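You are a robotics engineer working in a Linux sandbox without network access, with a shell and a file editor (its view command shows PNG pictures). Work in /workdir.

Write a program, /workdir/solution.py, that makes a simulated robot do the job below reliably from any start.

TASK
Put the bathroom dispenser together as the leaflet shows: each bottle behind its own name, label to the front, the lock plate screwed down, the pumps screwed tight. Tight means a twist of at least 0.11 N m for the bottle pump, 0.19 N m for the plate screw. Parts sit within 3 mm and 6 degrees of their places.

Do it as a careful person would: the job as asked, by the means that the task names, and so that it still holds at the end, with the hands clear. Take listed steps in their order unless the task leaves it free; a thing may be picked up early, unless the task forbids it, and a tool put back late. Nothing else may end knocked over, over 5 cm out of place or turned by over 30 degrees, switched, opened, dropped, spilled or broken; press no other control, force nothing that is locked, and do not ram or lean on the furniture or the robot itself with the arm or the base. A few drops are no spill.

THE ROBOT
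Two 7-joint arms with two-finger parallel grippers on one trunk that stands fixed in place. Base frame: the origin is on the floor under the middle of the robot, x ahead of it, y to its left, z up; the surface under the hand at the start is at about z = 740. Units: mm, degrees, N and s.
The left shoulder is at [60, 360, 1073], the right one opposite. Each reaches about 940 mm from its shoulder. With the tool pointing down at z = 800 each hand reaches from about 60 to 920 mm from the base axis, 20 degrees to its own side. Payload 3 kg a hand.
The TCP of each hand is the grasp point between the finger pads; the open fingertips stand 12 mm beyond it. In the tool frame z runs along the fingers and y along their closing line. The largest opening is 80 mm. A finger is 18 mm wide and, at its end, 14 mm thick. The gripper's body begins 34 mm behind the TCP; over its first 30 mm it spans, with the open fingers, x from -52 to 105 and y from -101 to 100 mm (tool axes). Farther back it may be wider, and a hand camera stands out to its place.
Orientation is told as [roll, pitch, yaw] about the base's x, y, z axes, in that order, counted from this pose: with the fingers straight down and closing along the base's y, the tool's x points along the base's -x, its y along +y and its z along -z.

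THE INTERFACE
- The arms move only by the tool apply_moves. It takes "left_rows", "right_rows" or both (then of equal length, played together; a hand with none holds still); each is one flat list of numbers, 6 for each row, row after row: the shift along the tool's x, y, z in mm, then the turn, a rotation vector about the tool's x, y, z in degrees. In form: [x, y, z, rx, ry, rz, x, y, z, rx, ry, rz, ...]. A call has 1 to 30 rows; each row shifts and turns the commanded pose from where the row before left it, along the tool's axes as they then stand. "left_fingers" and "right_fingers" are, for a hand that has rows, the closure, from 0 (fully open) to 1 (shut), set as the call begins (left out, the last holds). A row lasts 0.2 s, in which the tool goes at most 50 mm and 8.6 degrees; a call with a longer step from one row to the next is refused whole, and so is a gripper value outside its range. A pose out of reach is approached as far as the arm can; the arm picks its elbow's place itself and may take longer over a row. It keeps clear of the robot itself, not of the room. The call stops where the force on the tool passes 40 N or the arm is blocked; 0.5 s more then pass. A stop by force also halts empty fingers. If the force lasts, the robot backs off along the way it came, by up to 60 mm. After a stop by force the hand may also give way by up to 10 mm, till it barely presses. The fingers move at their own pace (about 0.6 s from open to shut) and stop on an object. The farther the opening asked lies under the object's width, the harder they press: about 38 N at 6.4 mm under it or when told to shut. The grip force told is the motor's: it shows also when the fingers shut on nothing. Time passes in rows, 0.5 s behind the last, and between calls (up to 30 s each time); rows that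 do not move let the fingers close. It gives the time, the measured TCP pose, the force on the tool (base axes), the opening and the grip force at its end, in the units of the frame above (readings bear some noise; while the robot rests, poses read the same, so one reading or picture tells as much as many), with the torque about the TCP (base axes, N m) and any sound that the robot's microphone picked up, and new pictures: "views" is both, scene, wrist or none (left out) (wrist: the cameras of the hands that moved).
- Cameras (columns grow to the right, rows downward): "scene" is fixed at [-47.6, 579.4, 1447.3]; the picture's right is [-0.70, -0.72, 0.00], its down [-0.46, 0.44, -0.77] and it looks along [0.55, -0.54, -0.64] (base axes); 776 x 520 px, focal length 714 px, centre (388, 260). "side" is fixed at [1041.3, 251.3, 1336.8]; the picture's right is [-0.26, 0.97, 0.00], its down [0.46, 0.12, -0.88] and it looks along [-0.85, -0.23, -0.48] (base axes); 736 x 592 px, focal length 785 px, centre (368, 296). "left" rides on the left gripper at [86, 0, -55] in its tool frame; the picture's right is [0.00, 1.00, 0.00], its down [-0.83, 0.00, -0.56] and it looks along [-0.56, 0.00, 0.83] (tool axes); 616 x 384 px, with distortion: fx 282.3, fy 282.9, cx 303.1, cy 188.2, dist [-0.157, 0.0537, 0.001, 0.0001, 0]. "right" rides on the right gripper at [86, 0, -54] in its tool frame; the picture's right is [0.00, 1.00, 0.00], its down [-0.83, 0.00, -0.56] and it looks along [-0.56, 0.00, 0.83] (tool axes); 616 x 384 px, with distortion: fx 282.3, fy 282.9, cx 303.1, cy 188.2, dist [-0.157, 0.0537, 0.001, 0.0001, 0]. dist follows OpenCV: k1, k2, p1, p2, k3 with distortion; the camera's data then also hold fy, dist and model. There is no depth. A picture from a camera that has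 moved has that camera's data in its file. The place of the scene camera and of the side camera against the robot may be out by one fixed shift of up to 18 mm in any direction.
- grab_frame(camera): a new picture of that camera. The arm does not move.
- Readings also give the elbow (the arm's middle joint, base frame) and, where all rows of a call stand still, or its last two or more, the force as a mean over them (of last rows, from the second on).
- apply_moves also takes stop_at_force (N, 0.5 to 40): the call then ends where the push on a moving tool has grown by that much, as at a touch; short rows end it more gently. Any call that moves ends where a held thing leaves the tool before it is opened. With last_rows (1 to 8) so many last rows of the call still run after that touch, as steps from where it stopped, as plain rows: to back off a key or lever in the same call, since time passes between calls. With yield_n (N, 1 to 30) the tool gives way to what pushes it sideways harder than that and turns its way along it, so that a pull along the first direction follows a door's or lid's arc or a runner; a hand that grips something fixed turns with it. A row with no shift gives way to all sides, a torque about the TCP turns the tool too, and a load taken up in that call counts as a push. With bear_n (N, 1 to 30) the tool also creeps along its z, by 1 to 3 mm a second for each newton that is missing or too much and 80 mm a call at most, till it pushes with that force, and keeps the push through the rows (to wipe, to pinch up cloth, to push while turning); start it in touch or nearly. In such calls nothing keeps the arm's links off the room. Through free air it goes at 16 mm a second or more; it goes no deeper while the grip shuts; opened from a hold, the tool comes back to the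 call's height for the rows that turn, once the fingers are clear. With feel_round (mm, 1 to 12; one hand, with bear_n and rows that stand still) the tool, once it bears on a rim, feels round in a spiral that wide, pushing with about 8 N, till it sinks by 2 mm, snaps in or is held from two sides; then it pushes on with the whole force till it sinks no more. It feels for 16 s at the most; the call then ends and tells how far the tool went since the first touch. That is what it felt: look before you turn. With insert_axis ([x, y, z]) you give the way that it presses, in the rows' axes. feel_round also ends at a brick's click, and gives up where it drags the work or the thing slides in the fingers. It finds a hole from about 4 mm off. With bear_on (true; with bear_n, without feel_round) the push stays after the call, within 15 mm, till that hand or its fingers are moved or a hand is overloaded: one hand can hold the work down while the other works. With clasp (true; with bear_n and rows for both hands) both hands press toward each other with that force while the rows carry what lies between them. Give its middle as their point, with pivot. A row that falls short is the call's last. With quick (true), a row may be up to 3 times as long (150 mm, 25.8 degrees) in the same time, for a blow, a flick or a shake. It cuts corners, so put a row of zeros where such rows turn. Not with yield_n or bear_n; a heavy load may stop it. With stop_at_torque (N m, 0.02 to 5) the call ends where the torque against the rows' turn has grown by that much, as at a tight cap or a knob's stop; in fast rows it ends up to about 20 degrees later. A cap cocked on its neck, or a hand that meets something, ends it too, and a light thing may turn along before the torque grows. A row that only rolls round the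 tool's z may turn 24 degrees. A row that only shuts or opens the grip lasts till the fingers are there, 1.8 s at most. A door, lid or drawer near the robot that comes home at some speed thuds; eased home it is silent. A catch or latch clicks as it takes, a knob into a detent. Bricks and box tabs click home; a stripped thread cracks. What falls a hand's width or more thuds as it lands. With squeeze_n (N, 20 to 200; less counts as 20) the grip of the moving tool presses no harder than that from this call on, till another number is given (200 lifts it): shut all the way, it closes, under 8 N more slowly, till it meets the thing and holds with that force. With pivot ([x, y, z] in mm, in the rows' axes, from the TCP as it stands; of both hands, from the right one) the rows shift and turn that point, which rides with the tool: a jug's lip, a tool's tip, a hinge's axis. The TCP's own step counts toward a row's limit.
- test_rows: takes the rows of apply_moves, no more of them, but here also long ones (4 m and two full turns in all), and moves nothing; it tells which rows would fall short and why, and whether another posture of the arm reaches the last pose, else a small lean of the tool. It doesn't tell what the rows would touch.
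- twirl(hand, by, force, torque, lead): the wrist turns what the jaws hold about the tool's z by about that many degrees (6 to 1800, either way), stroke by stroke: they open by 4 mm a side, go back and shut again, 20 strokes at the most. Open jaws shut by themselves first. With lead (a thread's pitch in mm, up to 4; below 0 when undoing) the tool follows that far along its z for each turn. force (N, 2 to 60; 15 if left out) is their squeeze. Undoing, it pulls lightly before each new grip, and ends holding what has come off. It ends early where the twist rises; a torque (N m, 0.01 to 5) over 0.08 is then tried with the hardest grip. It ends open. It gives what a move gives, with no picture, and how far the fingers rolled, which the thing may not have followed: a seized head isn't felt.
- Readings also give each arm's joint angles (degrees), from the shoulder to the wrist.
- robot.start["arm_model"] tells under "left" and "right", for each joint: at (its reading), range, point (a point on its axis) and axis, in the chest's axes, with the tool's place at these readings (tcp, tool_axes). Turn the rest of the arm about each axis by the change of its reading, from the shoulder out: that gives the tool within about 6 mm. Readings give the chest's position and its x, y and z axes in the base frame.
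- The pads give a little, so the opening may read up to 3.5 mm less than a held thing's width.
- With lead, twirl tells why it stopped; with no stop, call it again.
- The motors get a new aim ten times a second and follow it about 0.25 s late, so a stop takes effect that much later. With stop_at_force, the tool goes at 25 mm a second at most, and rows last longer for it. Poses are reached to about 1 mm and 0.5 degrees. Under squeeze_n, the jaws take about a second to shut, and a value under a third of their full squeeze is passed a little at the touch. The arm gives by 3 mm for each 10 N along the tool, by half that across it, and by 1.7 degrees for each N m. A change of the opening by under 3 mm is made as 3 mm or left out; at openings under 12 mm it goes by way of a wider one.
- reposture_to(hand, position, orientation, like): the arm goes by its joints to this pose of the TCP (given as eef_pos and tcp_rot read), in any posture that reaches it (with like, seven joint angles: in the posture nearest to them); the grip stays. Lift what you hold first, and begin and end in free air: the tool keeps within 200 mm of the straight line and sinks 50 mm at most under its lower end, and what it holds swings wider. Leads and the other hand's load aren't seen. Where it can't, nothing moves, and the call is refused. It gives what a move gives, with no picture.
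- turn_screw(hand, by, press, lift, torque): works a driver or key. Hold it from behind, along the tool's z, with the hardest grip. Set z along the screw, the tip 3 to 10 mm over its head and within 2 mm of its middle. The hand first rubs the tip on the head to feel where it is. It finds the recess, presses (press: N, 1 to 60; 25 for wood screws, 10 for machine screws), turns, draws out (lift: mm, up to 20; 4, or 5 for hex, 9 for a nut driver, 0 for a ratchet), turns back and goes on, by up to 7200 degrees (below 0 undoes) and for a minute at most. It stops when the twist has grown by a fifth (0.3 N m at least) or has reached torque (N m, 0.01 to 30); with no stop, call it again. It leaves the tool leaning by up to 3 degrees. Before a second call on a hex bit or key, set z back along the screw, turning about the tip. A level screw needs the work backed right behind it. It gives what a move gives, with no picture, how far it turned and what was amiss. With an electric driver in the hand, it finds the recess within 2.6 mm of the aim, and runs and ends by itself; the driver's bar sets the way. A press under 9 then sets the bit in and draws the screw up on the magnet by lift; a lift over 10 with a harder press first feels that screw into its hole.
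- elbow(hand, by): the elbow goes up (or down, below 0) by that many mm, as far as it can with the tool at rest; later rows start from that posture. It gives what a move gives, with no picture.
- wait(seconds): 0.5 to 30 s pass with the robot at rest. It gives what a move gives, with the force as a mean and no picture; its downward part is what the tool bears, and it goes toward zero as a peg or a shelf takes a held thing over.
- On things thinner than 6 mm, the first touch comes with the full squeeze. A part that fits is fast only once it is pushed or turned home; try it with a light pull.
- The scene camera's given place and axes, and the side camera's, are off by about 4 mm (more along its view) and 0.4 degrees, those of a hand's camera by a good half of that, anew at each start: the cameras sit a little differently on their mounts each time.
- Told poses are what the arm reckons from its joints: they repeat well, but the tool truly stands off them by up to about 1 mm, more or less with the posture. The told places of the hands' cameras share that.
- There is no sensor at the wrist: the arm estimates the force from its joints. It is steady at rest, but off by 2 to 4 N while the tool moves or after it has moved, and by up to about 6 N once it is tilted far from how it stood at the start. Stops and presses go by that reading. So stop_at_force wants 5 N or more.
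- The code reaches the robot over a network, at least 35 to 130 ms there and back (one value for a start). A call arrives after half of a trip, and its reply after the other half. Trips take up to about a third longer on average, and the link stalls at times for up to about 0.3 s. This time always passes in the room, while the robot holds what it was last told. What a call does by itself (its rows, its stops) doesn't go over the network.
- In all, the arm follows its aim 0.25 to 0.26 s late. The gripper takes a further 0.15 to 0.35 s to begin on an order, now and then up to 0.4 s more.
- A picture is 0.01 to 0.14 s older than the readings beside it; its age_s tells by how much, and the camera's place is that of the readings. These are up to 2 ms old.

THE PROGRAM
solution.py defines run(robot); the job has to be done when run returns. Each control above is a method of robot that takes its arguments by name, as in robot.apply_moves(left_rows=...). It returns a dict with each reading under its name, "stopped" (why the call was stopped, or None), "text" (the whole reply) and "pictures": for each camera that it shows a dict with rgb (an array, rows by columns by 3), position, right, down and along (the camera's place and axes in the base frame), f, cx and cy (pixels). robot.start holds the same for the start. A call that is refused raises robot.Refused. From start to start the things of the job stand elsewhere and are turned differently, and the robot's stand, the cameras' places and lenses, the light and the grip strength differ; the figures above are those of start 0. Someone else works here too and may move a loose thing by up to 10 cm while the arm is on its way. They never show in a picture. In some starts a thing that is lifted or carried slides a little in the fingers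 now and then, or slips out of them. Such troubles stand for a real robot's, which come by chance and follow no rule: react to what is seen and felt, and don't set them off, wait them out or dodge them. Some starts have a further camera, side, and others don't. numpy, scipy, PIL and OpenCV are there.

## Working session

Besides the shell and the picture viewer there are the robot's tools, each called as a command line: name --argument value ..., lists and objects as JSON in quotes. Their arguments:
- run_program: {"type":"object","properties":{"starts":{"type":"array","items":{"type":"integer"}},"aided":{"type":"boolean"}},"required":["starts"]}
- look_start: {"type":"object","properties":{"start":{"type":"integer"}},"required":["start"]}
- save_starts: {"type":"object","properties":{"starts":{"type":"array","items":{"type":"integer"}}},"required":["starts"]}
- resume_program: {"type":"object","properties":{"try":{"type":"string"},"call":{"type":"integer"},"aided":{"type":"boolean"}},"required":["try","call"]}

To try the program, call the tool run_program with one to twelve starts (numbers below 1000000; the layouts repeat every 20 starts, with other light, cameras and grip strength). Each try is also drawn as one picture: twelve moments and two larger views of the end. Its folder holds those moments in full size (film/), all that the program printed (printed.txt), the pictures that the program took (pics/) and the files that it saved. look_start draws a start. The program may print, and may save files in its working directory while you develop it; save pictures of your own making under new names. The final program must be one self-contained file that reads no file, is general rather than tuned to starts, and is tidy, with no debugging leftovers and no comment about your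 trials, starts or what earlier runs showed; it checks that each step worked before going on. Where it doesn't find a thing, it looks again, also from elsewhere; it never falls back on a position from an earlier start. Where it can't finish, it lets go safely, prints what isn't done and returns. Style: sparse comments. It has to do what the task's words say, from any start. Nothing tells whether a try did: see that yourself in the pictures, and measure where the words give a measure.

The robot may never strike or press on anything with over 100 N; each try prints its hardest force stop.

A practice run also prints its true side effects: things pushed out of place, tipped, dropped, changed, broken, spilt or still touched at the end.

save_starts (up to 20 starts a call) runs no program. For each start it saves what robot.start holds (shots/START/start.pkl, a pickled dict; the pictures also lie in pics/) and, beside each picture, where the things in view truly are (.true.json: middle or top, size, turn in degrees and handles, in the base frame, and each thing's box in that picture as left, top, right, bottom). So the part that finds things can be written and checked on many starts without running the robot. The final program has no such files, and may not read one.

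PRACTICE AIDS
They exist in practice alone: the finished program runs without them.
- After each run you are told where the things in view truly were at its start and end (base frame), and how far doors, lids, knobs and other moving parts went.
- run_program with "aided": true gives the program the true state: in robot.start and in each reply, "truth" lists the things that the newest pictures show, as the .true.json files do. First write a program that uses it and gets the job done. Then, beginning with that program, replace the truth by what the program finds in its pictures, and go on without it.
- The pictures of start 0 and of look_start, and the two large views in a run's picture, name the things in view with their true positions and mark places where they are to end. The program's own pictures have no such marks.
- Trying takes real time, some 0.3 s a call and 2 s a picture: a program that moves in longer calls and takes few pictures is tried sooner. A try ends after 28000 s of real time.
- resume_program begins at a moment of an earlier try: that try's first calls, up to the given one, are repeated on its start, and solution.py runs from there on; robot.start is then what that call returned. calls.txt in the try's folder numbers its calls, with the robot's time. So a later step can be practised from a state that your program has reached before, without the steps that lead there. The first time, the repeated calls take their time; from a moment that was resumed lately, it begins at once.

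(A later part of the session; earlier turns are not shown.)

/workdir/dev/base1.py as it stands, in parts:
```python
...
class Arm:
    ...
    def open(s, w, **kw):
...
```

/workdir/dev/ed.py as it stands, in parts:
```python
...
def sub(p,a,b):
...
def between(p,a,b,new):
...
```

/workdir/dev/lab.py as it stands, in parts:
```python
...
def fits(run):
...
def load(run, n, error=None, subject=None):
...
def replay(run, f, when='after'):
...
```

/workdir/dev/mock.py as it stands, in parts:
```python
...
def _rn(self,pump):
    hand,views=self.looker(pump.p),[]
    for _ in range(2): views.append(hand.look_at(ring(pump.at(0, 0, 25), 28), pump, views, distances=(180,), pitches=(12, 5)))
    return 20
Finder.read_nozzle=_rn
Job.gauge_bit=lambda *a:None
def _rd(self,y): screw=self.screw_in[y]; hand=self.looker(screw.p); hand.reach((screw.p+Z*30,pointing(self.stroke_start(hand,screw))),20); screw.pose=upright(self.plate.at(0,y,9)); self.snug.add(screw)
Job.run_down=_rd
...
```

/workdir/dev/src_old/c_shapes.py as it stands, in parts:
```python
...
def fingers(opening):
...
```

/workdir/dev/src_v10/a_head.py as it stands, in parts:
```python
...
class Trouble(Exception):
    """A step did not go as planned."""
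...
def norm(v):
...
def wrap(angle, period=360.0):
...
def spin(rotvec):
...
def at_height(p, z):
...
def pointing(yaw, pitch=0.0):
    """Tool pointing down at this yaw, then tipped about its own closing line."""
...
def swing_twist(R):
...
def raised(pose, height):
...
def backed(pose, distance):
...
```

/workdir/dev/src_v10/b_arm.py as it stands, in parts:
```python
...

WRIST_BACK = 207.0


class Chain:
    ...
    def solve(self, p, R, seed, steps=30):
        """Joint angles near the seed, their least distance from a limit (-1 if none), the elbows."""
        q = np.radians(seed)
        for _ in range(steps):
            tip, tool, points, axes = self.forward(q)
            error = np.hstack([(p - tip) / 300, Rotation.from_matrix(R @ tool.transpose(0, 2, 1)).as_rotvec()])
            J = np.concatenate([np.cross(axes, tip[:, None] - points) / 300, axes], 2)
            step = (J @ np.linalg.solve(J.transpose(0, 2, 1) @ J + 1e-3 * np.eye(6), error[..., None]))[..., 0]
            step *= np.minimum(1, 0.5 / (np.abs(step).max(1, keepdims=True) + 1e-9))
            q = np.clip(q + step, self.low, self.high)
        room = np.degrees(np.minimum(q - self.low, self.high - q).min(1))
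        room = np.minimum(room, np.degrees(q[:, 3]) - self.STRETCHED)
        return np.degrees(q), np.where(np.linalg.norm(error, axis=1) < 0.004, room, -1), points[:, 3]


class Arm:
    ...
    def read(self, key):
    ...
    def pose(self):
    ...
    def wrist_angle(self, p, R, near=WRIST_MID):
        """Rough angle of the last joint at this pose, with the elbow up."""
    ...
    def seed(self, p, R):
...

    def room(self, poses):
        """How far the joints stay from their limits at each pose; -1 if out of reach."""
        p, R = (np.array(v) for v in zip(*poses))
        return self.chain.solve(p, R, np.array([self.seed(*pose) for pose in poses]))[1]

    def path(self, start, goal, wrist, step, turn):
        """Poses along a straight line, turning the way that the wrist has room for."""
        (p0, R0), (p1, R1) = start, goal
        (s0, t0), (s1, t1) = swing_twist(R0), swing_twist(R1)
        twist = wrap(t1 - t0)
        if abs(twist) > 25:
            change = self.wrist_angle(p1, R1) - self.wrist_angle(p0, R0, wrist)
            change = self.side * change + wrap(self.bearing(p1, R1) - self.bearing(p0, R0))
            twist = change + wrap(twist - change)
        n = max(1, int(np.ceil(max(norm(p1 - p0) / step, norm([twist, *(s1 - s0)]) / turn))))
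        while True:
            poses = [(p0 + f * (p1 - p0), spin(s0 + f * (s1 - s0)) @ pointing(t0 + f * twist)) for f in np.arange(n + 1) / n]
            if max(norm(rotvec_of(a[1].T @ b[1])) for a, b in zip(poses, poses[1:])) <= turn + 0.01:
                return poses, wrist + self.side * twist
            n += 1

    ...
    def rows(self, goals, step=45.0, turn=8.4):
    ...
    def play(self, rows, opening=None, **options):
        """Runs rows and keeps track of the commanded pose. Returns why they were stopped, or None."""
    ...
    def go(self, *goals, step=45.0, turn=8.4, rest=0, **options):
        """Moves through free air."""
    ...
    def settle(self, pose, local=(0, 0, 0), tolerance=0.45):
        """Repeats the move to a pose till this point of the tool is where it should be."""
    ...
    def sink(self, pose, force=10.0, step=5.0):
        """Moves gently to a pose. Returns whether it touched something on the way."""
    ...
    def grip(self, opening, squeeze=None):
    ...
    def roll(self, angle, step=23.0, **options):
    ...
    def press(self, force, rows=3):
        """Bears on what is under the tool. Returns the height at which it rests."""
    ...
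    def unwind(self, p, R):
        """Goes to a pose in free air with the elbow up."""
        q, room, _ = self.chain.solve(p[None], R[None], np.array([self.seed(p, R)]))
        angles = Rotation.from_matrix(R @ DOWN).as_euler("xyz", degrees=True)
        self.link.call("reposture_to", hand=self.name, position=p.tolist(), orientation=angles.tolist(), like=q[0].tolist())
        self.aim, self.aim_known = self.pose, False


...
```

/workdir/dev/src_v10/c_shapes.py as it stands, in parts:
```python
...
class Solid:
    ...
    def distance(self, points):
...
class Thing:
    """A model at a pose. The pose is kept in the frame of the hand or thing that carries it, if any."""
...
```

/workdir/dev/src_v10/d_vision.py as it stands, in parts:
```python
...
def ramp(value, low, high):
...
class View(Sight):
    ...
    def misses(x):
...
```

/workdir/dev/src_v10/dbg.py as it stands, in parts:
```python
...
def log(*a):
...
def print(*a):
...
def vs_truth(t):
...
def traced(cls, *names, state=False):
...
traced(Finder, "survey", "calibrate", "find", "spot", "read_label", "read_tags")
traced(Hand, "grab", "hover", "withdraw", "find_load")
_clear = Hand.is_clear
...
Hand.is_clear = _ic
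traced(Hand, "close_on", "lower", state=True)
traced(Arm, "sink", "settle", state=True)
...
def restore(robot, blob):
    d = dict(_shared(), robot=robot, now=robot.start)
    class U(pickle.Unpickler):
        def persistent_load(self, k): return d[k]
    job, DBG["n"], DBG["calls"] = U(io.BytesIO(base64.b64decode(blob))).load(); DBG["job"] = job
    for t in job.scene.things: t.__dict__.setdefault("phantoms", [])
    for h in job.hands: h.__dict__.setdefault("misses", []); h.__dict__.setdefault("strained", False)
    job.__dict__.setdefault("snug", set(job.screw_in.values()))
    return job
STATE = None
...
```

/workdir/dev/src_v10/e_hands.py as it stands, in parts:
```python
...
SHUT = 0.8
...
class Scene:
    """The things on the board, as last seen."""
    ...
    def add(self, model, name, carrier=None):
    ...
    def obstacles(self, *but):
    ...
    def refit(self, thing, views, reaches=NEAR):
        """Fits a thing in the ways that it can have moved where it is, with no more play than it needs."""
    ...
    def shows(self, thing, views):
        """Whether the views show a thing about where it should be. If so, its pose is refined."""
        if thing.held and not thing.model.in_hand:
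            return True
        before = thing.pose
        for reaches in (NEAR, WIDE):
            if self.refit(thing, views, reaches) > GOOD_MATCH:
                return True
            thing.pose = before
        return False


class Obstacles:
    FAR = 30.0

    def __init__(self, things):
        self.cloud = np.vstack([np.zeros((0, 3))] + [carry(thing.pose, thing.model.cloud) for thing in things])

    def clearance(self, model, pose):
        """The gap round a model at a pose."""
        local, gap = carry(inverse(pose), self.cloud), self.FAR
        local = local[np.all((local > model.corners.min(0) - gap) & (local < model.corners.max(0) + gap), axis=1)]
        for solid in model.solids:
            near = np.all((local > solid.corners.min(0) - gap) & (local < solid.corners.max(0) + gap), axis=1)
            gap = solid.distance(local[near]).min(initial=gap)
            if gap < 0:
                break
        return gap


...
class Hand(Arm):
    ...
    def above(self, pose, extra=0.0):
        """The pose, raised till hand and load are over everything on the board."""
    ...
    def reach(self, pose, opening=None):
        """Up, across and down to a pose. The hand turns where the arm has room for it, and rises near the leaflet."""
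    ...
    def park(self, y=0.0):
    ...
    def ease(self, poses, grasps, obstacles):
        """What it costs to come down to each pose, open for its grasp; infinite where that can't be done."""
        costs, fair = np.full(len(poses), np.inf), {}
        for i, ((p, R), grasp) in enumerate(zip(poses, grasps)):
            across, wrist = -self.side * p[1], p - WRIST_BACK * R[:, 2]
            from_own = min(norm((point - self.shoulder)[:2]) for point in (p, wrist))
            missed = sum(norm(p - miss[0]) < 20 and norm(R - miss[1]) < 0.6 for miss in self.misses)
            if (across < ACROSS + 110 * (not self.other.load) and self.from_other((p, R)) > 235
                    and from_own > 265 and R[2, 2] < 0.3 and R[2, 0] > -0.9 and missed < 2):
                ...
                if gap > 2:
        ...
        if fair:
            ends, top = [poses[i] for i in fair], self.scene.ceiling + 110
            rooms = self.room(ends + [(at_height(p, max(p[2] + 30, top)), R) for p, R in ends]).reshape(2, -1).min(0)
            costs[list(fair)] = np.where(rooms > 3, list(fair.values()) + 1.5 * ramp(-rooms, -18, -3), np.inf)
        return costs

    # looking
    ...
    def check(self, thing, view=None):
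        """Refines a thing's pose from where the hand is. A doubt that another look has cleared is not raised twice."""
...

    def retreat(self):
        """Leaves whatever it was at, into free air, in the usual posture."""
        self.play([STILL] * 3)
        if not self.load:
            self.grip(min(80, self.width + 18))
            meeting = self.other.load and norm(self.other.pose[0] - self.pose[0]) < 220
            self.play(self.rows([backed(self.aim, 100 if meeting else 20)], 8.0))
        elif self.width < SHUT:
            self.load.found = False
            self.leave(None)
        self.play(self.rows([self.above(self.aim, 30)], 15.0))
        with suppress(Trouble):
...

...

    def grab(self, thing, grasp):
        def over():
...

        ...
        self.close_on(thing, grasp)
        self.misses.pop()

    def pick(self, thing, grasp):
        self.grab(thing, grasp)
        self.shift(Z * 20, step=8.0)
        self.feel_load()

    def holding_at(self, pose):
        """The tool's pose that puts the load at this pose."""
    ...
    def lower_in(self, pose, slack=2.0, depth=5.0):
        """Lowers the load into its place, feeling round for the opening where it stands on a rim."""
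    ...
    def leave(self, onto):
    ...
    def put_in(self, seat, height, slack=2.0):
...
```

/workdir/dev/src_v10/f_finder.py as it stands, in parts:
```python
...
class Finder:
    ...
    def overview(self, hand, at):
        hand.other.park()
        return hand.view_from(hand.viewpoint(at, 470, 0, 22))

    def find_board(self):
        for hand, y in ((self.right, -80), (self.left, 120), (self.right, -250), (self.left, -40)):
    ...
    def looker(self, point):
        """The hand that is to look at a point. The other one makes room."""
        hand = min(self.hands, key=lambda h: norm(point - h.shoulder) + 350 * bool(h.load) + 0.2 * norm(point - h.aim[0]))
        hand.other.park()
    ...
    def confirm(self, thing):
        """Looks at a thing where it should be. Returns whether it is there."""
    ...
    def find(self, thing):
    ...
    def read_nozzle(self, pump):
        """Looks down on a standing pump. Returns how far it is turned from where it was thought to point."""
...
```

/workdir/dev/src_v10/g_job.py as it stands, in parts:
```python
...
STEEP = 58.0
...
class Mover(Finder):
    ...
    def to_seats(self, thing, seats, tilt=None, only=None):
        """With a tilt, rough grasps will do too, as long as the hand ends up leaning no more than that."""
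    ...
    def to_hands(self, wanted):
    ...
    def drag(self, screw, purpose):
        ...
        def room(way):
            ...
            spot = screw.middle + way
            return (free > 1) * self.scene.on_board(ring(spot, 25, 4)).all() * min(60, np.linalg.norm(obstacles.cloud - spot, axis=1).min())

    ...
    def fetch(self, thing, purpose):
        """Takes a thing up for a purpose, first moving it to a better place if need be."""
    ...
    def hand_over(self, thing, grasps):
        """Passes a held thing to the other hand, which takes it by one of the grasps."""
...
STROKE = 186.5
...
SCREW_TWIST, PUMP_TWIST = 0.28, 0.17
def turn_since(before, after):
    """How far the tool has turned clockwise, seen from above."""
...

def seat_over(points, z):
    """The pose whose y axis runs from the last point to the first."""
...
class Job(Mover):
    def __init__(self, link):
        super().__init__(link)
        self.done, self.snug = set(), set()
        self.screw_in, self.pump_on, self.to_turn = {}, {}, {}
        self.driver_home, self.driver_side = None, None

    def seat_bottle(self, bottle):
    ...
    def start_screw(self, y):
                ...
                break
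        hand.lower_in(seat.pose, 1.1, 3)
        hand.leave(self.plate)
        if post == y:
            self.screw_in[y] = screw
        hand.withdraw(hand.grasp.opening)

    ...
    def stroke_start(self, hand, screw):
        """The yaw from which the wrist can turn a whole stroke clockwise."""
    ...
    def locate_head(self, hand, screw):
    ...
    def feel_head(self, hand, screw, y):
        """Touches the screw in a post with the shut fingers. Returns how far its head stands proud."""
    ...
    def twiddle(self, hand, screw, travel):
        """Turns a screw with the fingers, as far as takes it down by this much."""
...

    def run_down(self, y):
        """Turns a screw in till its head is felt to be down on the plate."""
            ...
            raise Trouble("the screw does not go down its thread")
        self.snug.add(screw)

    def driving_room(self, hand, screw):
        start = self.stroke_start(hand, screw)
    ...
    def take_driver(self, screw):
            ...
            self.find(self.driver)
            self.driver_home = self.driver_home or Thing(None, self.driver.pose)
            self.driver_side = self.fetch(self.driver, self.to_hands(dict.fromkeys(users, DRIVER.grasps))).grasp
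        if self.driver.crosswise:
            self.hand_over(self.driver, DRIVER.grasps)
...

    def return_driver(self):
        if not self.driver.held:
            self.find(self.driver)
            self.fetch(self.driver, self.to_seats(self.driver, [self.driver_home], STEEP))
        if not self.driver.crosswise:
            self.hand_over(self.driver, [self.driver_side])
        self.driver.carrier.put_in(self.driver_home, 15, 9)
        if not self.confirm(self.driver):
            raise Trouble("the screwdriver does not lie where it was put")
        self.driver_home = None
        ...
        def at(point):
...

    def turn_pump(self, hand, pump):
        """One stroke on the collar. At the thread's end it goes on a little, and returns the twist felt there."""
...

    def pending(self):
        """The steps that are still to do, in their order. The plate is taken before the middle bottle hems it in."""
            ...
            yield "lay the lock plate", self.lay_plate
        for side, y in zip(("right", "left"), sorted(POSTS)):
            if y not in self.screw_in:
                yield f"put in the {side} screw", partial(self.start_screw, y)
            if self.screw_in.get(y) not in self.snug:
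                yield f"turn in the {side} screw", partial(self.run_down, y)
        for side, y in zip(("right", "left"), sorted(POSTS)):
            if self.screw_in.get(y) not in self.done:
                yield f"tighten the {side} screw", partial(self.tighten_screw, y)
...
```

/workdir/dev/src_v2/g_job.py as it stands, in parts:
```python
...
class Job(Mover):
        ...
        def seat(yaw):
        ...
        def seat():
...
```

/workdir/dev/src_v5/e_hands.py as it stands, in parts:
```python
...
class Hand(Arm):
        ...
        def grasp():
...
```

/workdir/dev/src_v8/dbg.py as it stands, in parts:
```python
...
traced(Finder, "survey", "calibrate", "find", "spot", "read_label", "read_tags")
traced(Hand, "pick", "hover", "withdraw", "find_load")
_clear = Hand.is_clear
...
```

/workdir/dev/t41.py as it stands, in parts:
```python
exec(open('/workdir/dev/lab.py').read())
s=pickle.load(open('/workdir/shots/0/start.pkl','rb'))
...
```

```bash
cd /workdir; cat > /tmp/p1.py <<'EOF'
exec(open('/workdir/dev/ed.py').read())
# D: knuckle
sub('b_arm.py','WRIST_BACK = 207.0\n','WRIST_BACK, WRIST_RADIUS = 207.0, 60.0\n')
sub('b_arm.py','"""Joint angles near the seed, their least distance from a limit (-1 if none), the elbows."""','"""Joint angles near the seed, their least distance from a limit (-1 if none), the wrist\'s knuckles."""')
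sub('b_arm.py','room, -1), points[:, 3]','room, -1), points[:, 5]')
between('b_arm.py','    def room(self, poses):','    def path(','''    def postures(self, poses):
        p, R = (np.array(v) for v in zip(*poses))
        return self.chain.solve(p, R, np.array([self.seed(*pose) for pose in poses]))

    def room(self, poses):
        """How far the joints stay from their limits at each pose; -1 if out of reach."""
        return self.postures(poses)[1]

''')
sub('b_arm.py','''        q, room, _ = self.chain.solve(p[None], R[None], np.array([self.seed(p, R)]))
''','''        q = self.postures([(p, R)])[0][0]
''')
sub('b_arm.py','like=q[0].tolist()','like=q.tolist()')
between('e_hands.py','''            rooms = self.room(ends + [(at_height''','''        return costs
''','''            _, rooms, knuckles = self.postures(ends + [(at_height(p, max(p[2] + 30, top)), R) for p, R in ends])
            for i, room, knuckle in zip(fair, rooms.reshape(2, -1).min(0), knuckles):
                gap = obstacles.distance(knuckle) - WRIST_RADIUS
                if room > 3 and gap > 0:
                    costs[i] = fair[i] + 1.5 * ramp(-room, -18, -3) + 4 * ramp(-gap, -25, 0)
''')
sub('e_hands.py','''    def clearance(self, model, pose):
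        """The gap round''','''    def distance(self, point):
        return np.linalg.norm(self.cloud - point, axis=1).min(initial=np.inf)

    def clearance(self, model, pose):
        """The gap round''')
sub('g_job.py','min(60, np.linalg.norm(obstacles.cloud - spot, axis=1).min())','min(60, obstacles.distance(spot))')
between('g_job.py','    def return_driver(self):','        if not self.confirm(self.driver):','''    def return_driver(self):
        driver, homeward = self.driver, self.to_seats(self.driver, [self.driver_home], STEEP)
        if driver.held and not driver.crosswise:
            grasps = self.scene.grasps(self.driver_home)
            costs = [grasp.cost + min(12, homeward(driver.carrier.other, grasp)) for grasp in grasps]
            self.hand_over(driver, [grasp._replace(cost=cost) for grasp, cost in zip(grasps, costs)])
        self.find(driver)
        self.fetch(driver, homeward).put_in(self.driver_home, 15, 9)
''')
sub('g_job.py','self.driver_home = self.driver_home or Thing(None, self.driver.pose)','self.driver_home = self.driver_home or Thing(DRIVER, self.driver.pose)')
sub('g_job.py','''            self.driver_side = self.fetch(self.driver, self.to_hands(dict.fromkeys(users, DRIVER.grasps))).grasp
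''','''            self.fetch(self.driver, self.to_hands(dict.fromkeys(users, DRIVER.grasps)))
''')
sub('g_job.py','''        self.done, self.snug = set(), set()
        self.screw_in, self.pump_on, self.to_turn = {}, {}, {}
        self.driver_home, self.driver_side = None, None
''','''        self.done, self.driver_home = set(), None
        self.screw_in, self.proud, self.pump_on, self.to_turn = {}, {}, {}, {}
''')
# C
between('e_hands.py','''        before = thing.pose
        for reaches in (NEAR, WIDE):''','''

class Obstacles''','''        before = thing.pose
        near = self.refit(thing, views), thing.pose
        if thing.match < SURE_MATCH:
            thing.pose = before
            if self.refit(thing, views, WIDE) < near[0] + 0.1 * (near[0] > GOOD_MATCH):
                thing.match, thing.pose = near
        if thing.match <= GOOD_MATCH:
            thing.pose = before
        return thing.match > GOOD_MATCH
''')
# A
sub('e_hands.py','''    def retreat(self):
        """Leaves whatever it was at, into free air, in the usual posture."""
        self.play([STILL] * 3)
        if not self.load:
            self.grip(min(80, self.width + 18))
            meeting = self.other.load and norm(self.other.pose[0] - self.pose[0]) < 220
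            self.play(self.rows([backed(self.aim, 100 if meeting else 20)], 8.0))
        elif self.width < SHUT:
            self.load.found = False
            self.leave(None)
''','''    def is_caught(self):
        """Whether a light pull shows that the load hangs in a thread."""
        thing, start = self.load, self.aim
        if (thing.model not in (SCREW, PUMP) or thing.p[2] < self.scene.floor + POST_HEIGHT
                or self.scene.obstacles().clearance(thing.model, thing.pose) > 5):
            return False
        self.play([STILL] * 3)
        before = self.read("wrist_force")[2]
        self.play(self.rows([raised(start, 6)], 3.0) + [STILL] * 3)
        caught = self.read("wrist_force")[2] < min(before, 2) - 5
        if caught:
            self.play(self.rows([start], 3.0))
        return caught

    def unthread(self):
        """Turns the load back till it is free. Returns whether it is."""
        for _ in range(4):
            if not self.is_caught():
                return True
            p, R = self.load.pose
            self.play(self.rows([self.holding_at((p, spin(Z * 35) @ R))], 10.0))
        return False

    def retreat(self):
        """Leaves whatever it was at, into free air, in the usual posture."""
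        self.play([STILL] * 3)
        if self.load and (self.grip(0) < SHUT or not self.unthread()):
            self.load.found = False
            self.leave(None)
        if not self.load:
            self.grip(min(80, self.width + 18))
            meeting = self.other.load and norm(self.other.pose[0] - self.pose[0]) < 220
            self.play(self.rows([backed(self.aim, 100 if meeting else 20)], 8.0))
''')
sub('e_hands.py','''    def grab(self, thing, grasp):''','''    def pick(self, thing, grasp):''')
sub('e_hands.py','''        self.misses.pop()

    def pick(self, thing, grasp):
        self.grab(thing, grasp)
''','''        self.misses.pop()
        if not self.unthread():
            raise Trouble(f"the {thing.name} hangs in its thread")
''')
sub('g_job.py','''        hand.lower_in(seat.pose, 1.1, 3)
        hand.leave(self.plate)
''','''        try:
            hand.lower_in(seat.pose, 1.6, 6)
        except Trouble:
            if hand.load_slid or not hand.is_caught():
                raise
        hand.leave(self.plate)
''')
# B
between('g_job.py','    def run_down(self, y):','    def driving_room','''    def run_down(self, y, rest):
        """Turns a screw in till its head is felt to be no more than this far above the plate."""
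        screw = self.screw_in[y]
        hand = self.looker(screw.p)
        hand.reach((screw.p + Z * 30, pointing(self.stroke_start(hand, screw))), 20)
        proud = self.feel_head(hand, screw, y)
        for _ in range(3):
            if rest + 1.3 < proud < 9:
                self.locate_head(hand, screw)
                self.twiddle(hand, screw, proud - rest)
                proud = self.feel_head(hand, screw, y)
        if not -2.5 < proud <= rest + 1.3:
            del self.screw_in[y]
            if proud < 0:
                screw.found, screw.phantoms = False, [self.plate.at(0, y, PLATE_THICKNESS)]
            raise Trouble("the screw does not go down its thread")
        self.proud[screw] = rest

''')
sub('g_job.py','''        for side, y in zip(("right", "left"), sorted(POSTS)):
            if y not in self.screw_in:
                yield f"put in the {side} screw", partial(self.start_screw, y)
            if self.screw_in.get(y) not in self.snug:
                yield f"turn in the {side} screw", partial(self.run_down, y)
        for side, y in zip(("right", "left"), sorted(POSTS)):
''','''        posts = dict(zip(("left", "right"), POSTS))
        for side, rest in (("right", 2), ("left", 0), ("right", 0)):
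            if posts[side] not in self.screw_in:
                yield f"put in the {side} screw", partial(self.start_screw, posts[side])
            if self.proud.get(self.screw_in.get(posts[side]), np.inf) > rest:
                yield f"turn in the {side} screw", partial(self.run_down, posts[side], rest)
        for side, y in reversed(posts.items()):
''')
sub('g_job.py','''            self.screw_in[y] = screw
''','''            self.screw_in[y], self.proud[screw] = screw, np.inf
''')
# E
between('g_job.py','    def turn_pump(self, hand, pump):','    def pending(self):','''    def turn_pump(self, hand, pump, angle):
        """One clockwise stroke on the collar. Where the thread ends, it goes on a little and returns the twist felt."""
        start = min((pointing(pump.yaw + half) for half in (0, 180)),
                    key=lambda R: abs(hand.wrist_angle(pump.p, R) - hand.side * angle / 2 - hand.WRIST_MID))
        over = pump.p + Z * 50, start
        if norm(hand.aim[0] - over[0]) > 10:
            hand.reach(over, 50)
        hand.go(over, opening=50)
        hand.check(pump)
        hand.settle((pump.p + Z * 50, start))
        if hand.sink((pump.p, start), step=8.0):
            raise Trouble("the fingers met something on their way to the pump")
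        if hand.grip(0, PUMP.squeeze) < 28:
            raise Trouble("the pump was not gripped well")
        top, twists = hand.press(4, 3), []
        stopped = hand.roll(angle, 20, bear_n=4, stop_at_torque=0.8)
        for _ in range(4 if angle > 0 and (stopped or self.to_turn[pump] < 190) else 0):
            hand.play([[0, 0, 0, 0, 0, 4], STILL], bear_n=4)
            twists.append(hand.read("torque")[2])
        turned = angle / 2 + wrap(turn_since(start, hand.pose[1]) - angle / 2); log("@ stroke", top - hand.pose[0][2], turned, twists, stopped)
        self.to_turn[pump] -= turned
        pump.pose = pump.p - Z * PUMP_PITCH * turned / 360, spin(Z * -turned) @ pump.R
        hand.grip(61)
        if hand.sink((pump.p + Z * 50, hand.aim[1]), step=8.0):
            raise Trouble("the fingers caught on the pump")
        return np.mean(twists[1:]) if twists else None

    def tighten_pump(self, bottle):
        """It is tight when the wrist feels the twist and the nozzle stays behind the fingers."""
        pump = self.pump_on[bottle]
        hand = min(self.hands, key=lambda hand: norm(bottle.p - hand.shoulder) + 0.3 * norm(bottle.p - hand.aim[0]))
        hand.other.park()
        for _ in range(14):
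            twist = self.turn_pump(hand, pump, np.clip(self.to_turn[pump], 20, 180))
            if twist is not None:
                lag = self.read_nozzle(pump); log("@ lag", lag, twist, vs_truth(pump))
                self.to_turn[pump] += lag
                if lag > 7 and twist > PUMP_TWIST:
                    break
        else:
            raise Trouble("the pump does not get tight")
        if abs(wrap(pump.yaw - self.holder.yaw)) > 5 and self.redone[bottle] < 3:
            self.redone[bottle] += 1
            for _ in range(2 * PUMP_TURNS):
                self.turn_pump(hand, pump, -180)
            del self.pump_on[bottle]
            raise Trouble("its nozzle did not end up at the front")
        self.done.add(pump)

''')
sub('g_job.py','self.done, self.driver_home = set(), None','self.done, self.redone, self.driver_home = set(), Counter(), None')
# F
between('f_finder.py','''        hand = min(self.hands, key=lambda h: norm(point - h.shoulder) + 350''','''        hand.other.park()
        return hand

    def scan''','''        def effort(hand):
            busy = hand.load and hand.side * (point - self.board.p)[1] < 170
            return norm(point - hand.shoulder) + 350 * bool(busy) + 0.2 * norm(point - hand.aim[0])

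        hand = min(self.hands, key=effort)
''')
sub('dbg.py','traced(Hand, "grab", ','traced(Hand, "pick", ')
sub('dbg.py','traced(Hand, "close_on", "lower", state=True)','traced(Hand, "close_on", "lower", "is_caught", state=True)')
sub('dbg.py','''    job.__dict__.setdefault("snug", set(job.screw_in.values()))
''','''    job.__dict__.setdefault("proud", {s: 0 for s in job.__dict__.get("snug", ())}); job.__dict__.setdefault("redone", Counter())
    if job.driver_home: job.driver_home.model = DRIVER
''')
EOF
python3 /tmp/p1.py && sed -i 's/def _rd(self,y):/def _rd(self,y,rest):/; s/self.snug.add(screw)/self.proud[screw]=rest/' dev/mock.py && dev/mk.sh dev/src/dbg.py dev/e14.py; grep -n "turn_since" dev/src/*.py; cat dev/lab.py | head -40
```

```text
2620 solution.py
dev/src/g_job.py:263:def turn_since(before, after):
dev/src/g_job.py:532:            left = STROKE - turn_since(start, hand.pose[1])
dev/src/g_job.py:623:        turned = angle / 2 + wrap(turn_since(start, hand.pose[1]) - angle / 2); log("@ stroke", top - hand.pose[0][2], turned, twists, stopped)
# offline bench: loads the sources and the views and fits that a dev run saved
import os; os.environ['OMP_NUM_THREADS']='1'; os.environ['OPENBLAS_NUM_THREADS']='1'
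import glob, pickle, sys, time
import numpy as np
np.set_printoptions(suppress=True, precision=2, linewidth=220)
SRC = sorted(glob.glob('/workdir/dev/src/[a-z]_*.py'))
exec(compile(''.join(open(f).read() for f in SRC), 'src', 'exec'), globals())
def model_of(name):
    if name.endswith(' bottle'): return BOTTLES[name[:-7]]
    return {'board': BOARD, 'stands': FIXTURES, 'leaflet': LEAFLET, 'holder': HOLDER, 'lock plate': PLATE, 'screwdriver': DRIVER, 'screw': SCREW, 'pump': PUMP, 'post': POST_TOP, 'neck': MOUTH, 'screw hole': HOLE}[name]
def rundir(r): return sorted(glob.glob(f'/workdir/runs/{r}*'))[-1] if '_' in str(r) else sorted(glob.glob(f'/workdir/runs/*_start{r}'))[-1]
def fits(run):
    out = []
    with open(rundir(run) + '/fits.pkl', 'rb') as f:
        while True:
            try: out.append(pickle.load(f))
            except EOFError: return out
def load(run, n, error=None, subject=None):
    d = pickle.load(open(f'{rundir(run)}/v{n:03d}.pkl', 'rb')); pic = dict(d['pic'], rgb=cv2.imread(f'{rundir(run)}/v{n:03d}.png')[:, :, ::-1].copy())
    lens = Lens(pic, d['tool']); lens.mount, lens.wood, lens.error = d['mount'], d['wood'], d['error'] if error is None else error
    moving = {Thing(gripper(round(d['other'][1])), d['other'][0]): d['other'][0]}
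    for name, pose in d['loads']: moving[subject if subject is not None and subject.name == name else Thing(model_of(name), pose, name)] = pose
    v = View(pic, lens, d['tool'], d['width'], moving); v.raw, v.n, v.truth = pic['rgb'], n, d['truth']
    return v
def replay(run, f, when='after'):
    t = Thing(model_of(f['name']), f[when], f['name'])
    return t, [load(run, n, f['error'], t if f['held'] else None) for n in f['views']], [Thing(model_of(n), p, n) for n, p in f['others']]
def grid(ims, cols, out, sc=1):
    H = max(i.shape[0] for i in ims); W = max(i.shape[1] for i in ims); rows = (len(ims) + cols - 1) // cols
    M = np.zeros((rows * (H + 2), cols * (W + 2), 3), np.uint8)
    for k, i in enumerate(ims):
        if i.ndim == 2: i = np.dstack([i] * 3)
        M[k // cols * (H + 2):k // cols * (H + 2) + i.shape[0], k % cols * (W + 2):k % cols * (W + 2) + i.shape[1]] = i
    if sc != 1: M = cv2.resize(M, None, fx=sc, fy=sc, interpolation=cv2.INTER_AREA if sc < 1 else cv2.INTER_CUBIC)
    cv2.imwrite('/workdir/viz/' + out, M[:, :, ::-1])
def draw(view, things, sc=2, crop=None, others=(), size=None, text='', gain=1):
    im = cv2.resize(np.uint8(np.clip(view.raw * float(gain), 0, 255)), None, fx=sc, fy=sc, interpolation=cv2.INTER_CUBIC)
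    for t in things:
        P, n, tone = outline(t, view, [o for o in (*things, *others) if o is not t])
        for u, k in zip(view.project(carry(t.pose, P)), tone):
```

```bash
cd /workdir; cat > /tmp/p2.py <<'EOF'
exec(open('/workdir/dev/ed.py').read())
between('g_job.py','def turn_since(before, after):','def seat_over','''def turn_since(before, after, about):
    """How far the tool has turned clockwise, seen from above."""
    return about + wrap(swing_twist(before)[1] - swing_twist(after)[1] - about)


''')
sub('g_job.py','left = STROKE - turn_since(start, hand.pose[1])','left = STROKE - turn_since(start, hand.pose[1], STROKE / 2)')
sub('g_job.py','turned = angle / 2 + wrap(turn_since(start, hand.pose[1]) - angle / 2);','turned = turn_since(start, hand.pose[1], angle / 2);')
sub('g_job.py','''        if abs(wrap(pump.yaw - self.holder.yaw)) > 5 and self.redone[bottle] < 3:
            self.redone[bottle] += 1
            for _ in range(2 * PUMP_TURNS):
                self.turn_pump(hand, pump, -180)
            del self.pump_on[bottle]
            raise Trouble("its nozzle did not end up at the front")
''','''        if self.to_turn[pump] > 180 or abs(wrap(pump.yaw - self.holder.yaw)) > 5 and self.redone[bottle] < 3:
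            self.redone[bottle] += 1
            for _ in range(2 * PUMP_TURNS):
                self.turn_pump(hand, pump, -180)
            del self.pump_on[bottle]
            raise Trouble("it got tight at the wrong angle")
''')
EOF
python3 /tmp/p2.py; sed -i 's/    return 20$/    pump.pose=(pump.p,spin(Z*0)); return 20/' dev/mock.py; (python3 dev/mock.py 0 1 2 3 4 5 6 7 8 9 > /tmp/m1.txt 2>&1 &) ; timeout 570 python3 dev/mock.py 10 11 13 14 15 16 17 18 > /tmp/m2.txt 2>&1; sleep 5; cat /tmp/m1.txt /tmp/m2.txt | cut -c1-260
```

```text
L0 (428, 50) 31s lotion:r4.1 shampo:r2.9 lock p:r0.4 shower:l0.0 screw:r3.4 screw:l4.2 screwd:l0.5 pump:r0.0 pump:l0.6 pump:l0.9
     lay_plate: right load hits shampoo bottle -2; lay_plate: right load hits lotion bottle -2; start_screw: right load hits stands -0; start_screw: left load hits stands -0; hand_over: hands near 13; set_pump: right load hits stands -6; set_pump: left load hi
L1 (428, -100) 28s lotion:r1.6 shampo:r0.7 lock p:r0.0 shower:l0.4 screw:r2.9 screw:l2.9 screwd:l1.1 pump:r0.0 pump:r1.1 pump:l2.6
     start_screw: right load hits stands -0; start_screw: left load hits stands -0; hand_over: hands near 13; set_pump: right load hits stands -6; set_pump: left load hits stands -6
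L2 (378, -100) 29s lotion:r0.4 shampo:r0.7 lock p:r0.0 shower:l1.6 screw:r2.9 screw:l3.1 screwd:l1.1 pump:r0.4 pump:l2.9 pump:r4.2
     lay_plate: right load hits shampoo bottle -2; lay_plate: right load hits lotion bottle -2; start_screw: right load hits stands -0; start_screw: left load hits stands -0; hand_over: hands near 13; set_pump: right load hits stands -6; set_pump: left load hi
L3 (378, -50) 29s lotion:r1.6 shampo:r0.9 lock p:r0.0 shower:l0.2 screw:r3.1 screw:r3.6 screwd:l0.9 pump:r0.3 pump:l1.1 pump:l2.5
     lay_plate: right load hits shampoo bottle -2; lay_plate: right load hits lotion bottle -2; start_screw: right load hits stands -0; hand_over: hands near 13; set_pump: right load hits stands -6; set_pump: left load hits stands -6
L4 (378, 0) 33s lotion:r0.8 shampo:r2.8 lock p:r0.0 shower:l0.1 screw:r3.3 screw:r3.2 screwd:l0.7 pump:r0.0 pump:l0.8 pump:l2.5
     start_screw: right load hits stands -0; start_screw: right hand hits screw -5; hand_over: hands near 13; set_pump: right load hits stands -6; set_pump: left load hits stands -6
L5 (478, 0) 29s lotion:l0.3 shampo:l1.2 lock p:r0.0 shower:l0.0 screw:r3.3 screw:l3.1 screwd:r0.5 pump:r0.0 pump:r0.4 pump:r0.4
     start_screw: right load hits stands -0; start_screw: left load hits stands -0; hand_over: hands near 21; set_pump: right load hits stands -6
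Could not tighten the pump on the shampoo bottle: the pump was not gripped well.
Could not tighten the pump on the shampoo bottle: the pump was not gripped well.
Could not tighten the pump on the shampoo bottle: the pump was not gripped well.
Could not tighten the pump on the shampoo bottle: the pump was not gripped well.
Could not tighten the pump on the shampoo bottle: the pump was not gripped well.
Could not tighten the pump on the shampoo bottle: the pump was not gripped well.
Could not tighten the pump on the shampoo bottle: the pump was not gripped well.
Could not tighten the pump on the shampoo bottle: the pump was not gripped well.
L6 (478, 50) 30s lotion:l0.1 shampo:l1.0 lock p:r0.4 shower:l0.0 screw:l3.2 screw:l3.5 screwd:l0.5 pump:r0.0 pump:r0.2 pump:r0.4
     start_screw: left load hits stands -0; hand_over: hands near 13; set_pump: right load hits stands -6
L7 (428, -100) 28s lotion:r0.4 shampo:r0.7 lock p:r0.0 shower:l0.4 screw:r2.9 screw:l2.9 screwd:l1.1 pump:r0.0 pump:r1.1 pump:l2.6
     start_screw: right load hits stands -0; start_screw: left load hits stands -0; hand_over: hands near 13; set_pump: right load hits stands -6; set_pump: left load hits stands -6
src:234: UserWarning: Gimbal lock detected. Setting third angle to zero since it is not possible to uniquely determine all angles.
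L10 (428, -50) 33s lotion:l0.6 shampo:r1.1 lock p:r0.0 shower:l0.2 screw:l5.7 screw:r0.9 screw:l3.1 screwd:l0.9 pump:r0.0 pump:l1.1 pump:r1.2
     start_screw: right load hits lock plate -2; start_screw: left hand hits screw -4; hand_over: hands near 13; set_pump: right load hits stands -6; set_pump: left load hits stands -6
L11 (478, -100) 28s lotion:r0.4 shampo:l0.3 lock p:r0.0 shower:l0.4 screw:r2.9 screw:l2.9 screwd:l1.1 pump:r0.0 pump:r0.9 pump:r0.2
     start_screw: right load hits stands -0; start_screw: left load hits stands -0; hand_over: hands near 13; set_pump: right load hits stands -6
L13 (478, -100) 28s lotion:r0.3 shampo:l0.2 lock p:r0.0 shower:l0.4 screw:r2.9 screw:l2.9 screwd:l1.1 pump:r0.0 pump:r0.9 pump:r0.2
     start_screw: right load hits stands -0; start_screw: left load hits stands -0; hand_over: hands near 13; set_pump: right load hits stands -6
L14 (478, -150) 28s lotion:r0.2 shampo:l0.3 lock p:r0.0 shower:l0.6 screw:r2.9 screw:r2.9 screwd:l1.2 pump:r0.0 pump:r1.0 pump:r0.1
     lay_plate: right load hits shampoo bottle -2; lay_plate: right load hits lotion bottle -2; start_screw: right load hits stands -0; hand_over: hands near 13; set_pump: right load hits stands -6
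L15 (478, 0) 28s lotion:l0.3 shampo:l1.0 lock p:r0.0 shower:l0.3 screw:r3.3 screw:l4.8 screwd:r0.5 pump:r0.0 pump:r0.4 pump:r0.4
     start_screw: right load hits stands -0; hand_over: hands near 21; set_pump: right load hits stands -6
L16 (478, -50) 29s lotion:l0.4 shampo:l0.7 lock p:r0.0 shower:l0.2 screw:r3.1 screw:l2.9 screwd:r0.5 pump:r0.0 pump:r0.7 pump:r0.3
     start_screw: right load hits stands -0; start_screw: left load hits stands -0; hand_over: hands near 21; set_pump: right load hits stands -6
L17 (578, 0) 39s lotion:l0.3 shampo:l0.0 lock p:r0.0 shower:l5.6 screw:r3.3 screw:r3.1 screwd:l0.7 screwd:r0.5 pump:r0.0 pump:r0.0 pump:r0.3
     seat_bottle: left hand hits lotion bottle -0; start_screw: right load hits stands -0; hand_over: hands near 13; set_pump: right load hits stands -6
L18 (528, -150) 28s lotion:r0.2 shampo:l0.3 lock p:r0.0 shower:l0.6 screw:r2.9 screw:r2.9 screwd:l1.2 pump:r0.0 pump:r0.1 pump:r0.0
     start_screw: right load hits stands -0; hand_over: hands near 13; set_pump: right load hits stands -6
```

```bash
cd /workdir; cat > /tmp/t.py <<'EOF'
exec(open('/workdir/dev/lab.py').read())
for f in fits('047_start70'):
    if f['name']=='lock plate' and f['views'][0] in (64,65,66) and not f['held']:
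        t,views,others=replay('047_start70',f,'before')
        sc=Scene(); sc.things=others+[t]
        T=[q for q in f['truth'] if 'lock plate' in q['name']][0]
        r=sc.shows(t,views); print(f['views'],'old %.2f'%f['match'],f['after'][0][:2]-T['centre'][:2],'new',r,'%.2f'%t.match,t.p[:2]-T['centre'][:2])
EOF
python3 /tmp/t.py
```

```text
[64] old 0.52 [6.41 0.27] new True 0.70 [11.12 70.65]
[65] old 0.48 [7.61 0.33] new True 1.00 [0.16 0.46]
```

```bash
cd /workdir; sed -i 's/sc=Scene(); sc.things=others+\[t\]/sc=Scene(); sc.things=others+[t]; t.pass_to([o for o in others if o.name=="holder"][0])/' /tmp/t.py; python3 /tmp/t.py; tail -4 /tmp/m1.txt | cut -c1-200; dev/mk.sh dev/src/dbg.py dev/e14.py
```

```text
[64] old 0.52 [6.41 0.27] new True 0.52 [6.41 0.27]
[65] old 0.48 [7.61 0.33] new True 1.00 [0.16 0.46]
L6 (478, 50) 30s lotion:l0.1 shampo:l1.0 lock p:r0.4 shower:l0.0 screw:l3.2 screw:l3.5 screwd:l0.5 pump:r0.0 pump:r0.2 pump:r0.4
     start_screw: left load hits stands -0; hand_over: hands near 13; set_pump: right load hits stands -6
L7 (428, -100) 28s lotion:r0.4 shampo:r0.7 lock p:r0.0 shower:l0.4 screw:r2.9 screw:l2.9 screwd:l1.1 pump:r0.0 pump:r1.1 pump:l2.6
     start_screw: right load hits stands -0; start_screw: left load hits stands -0; hand_over: hands near 13; set_pump: right load hits stands -6; set_pump: left load hits stands -6
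2620 solution.py
```

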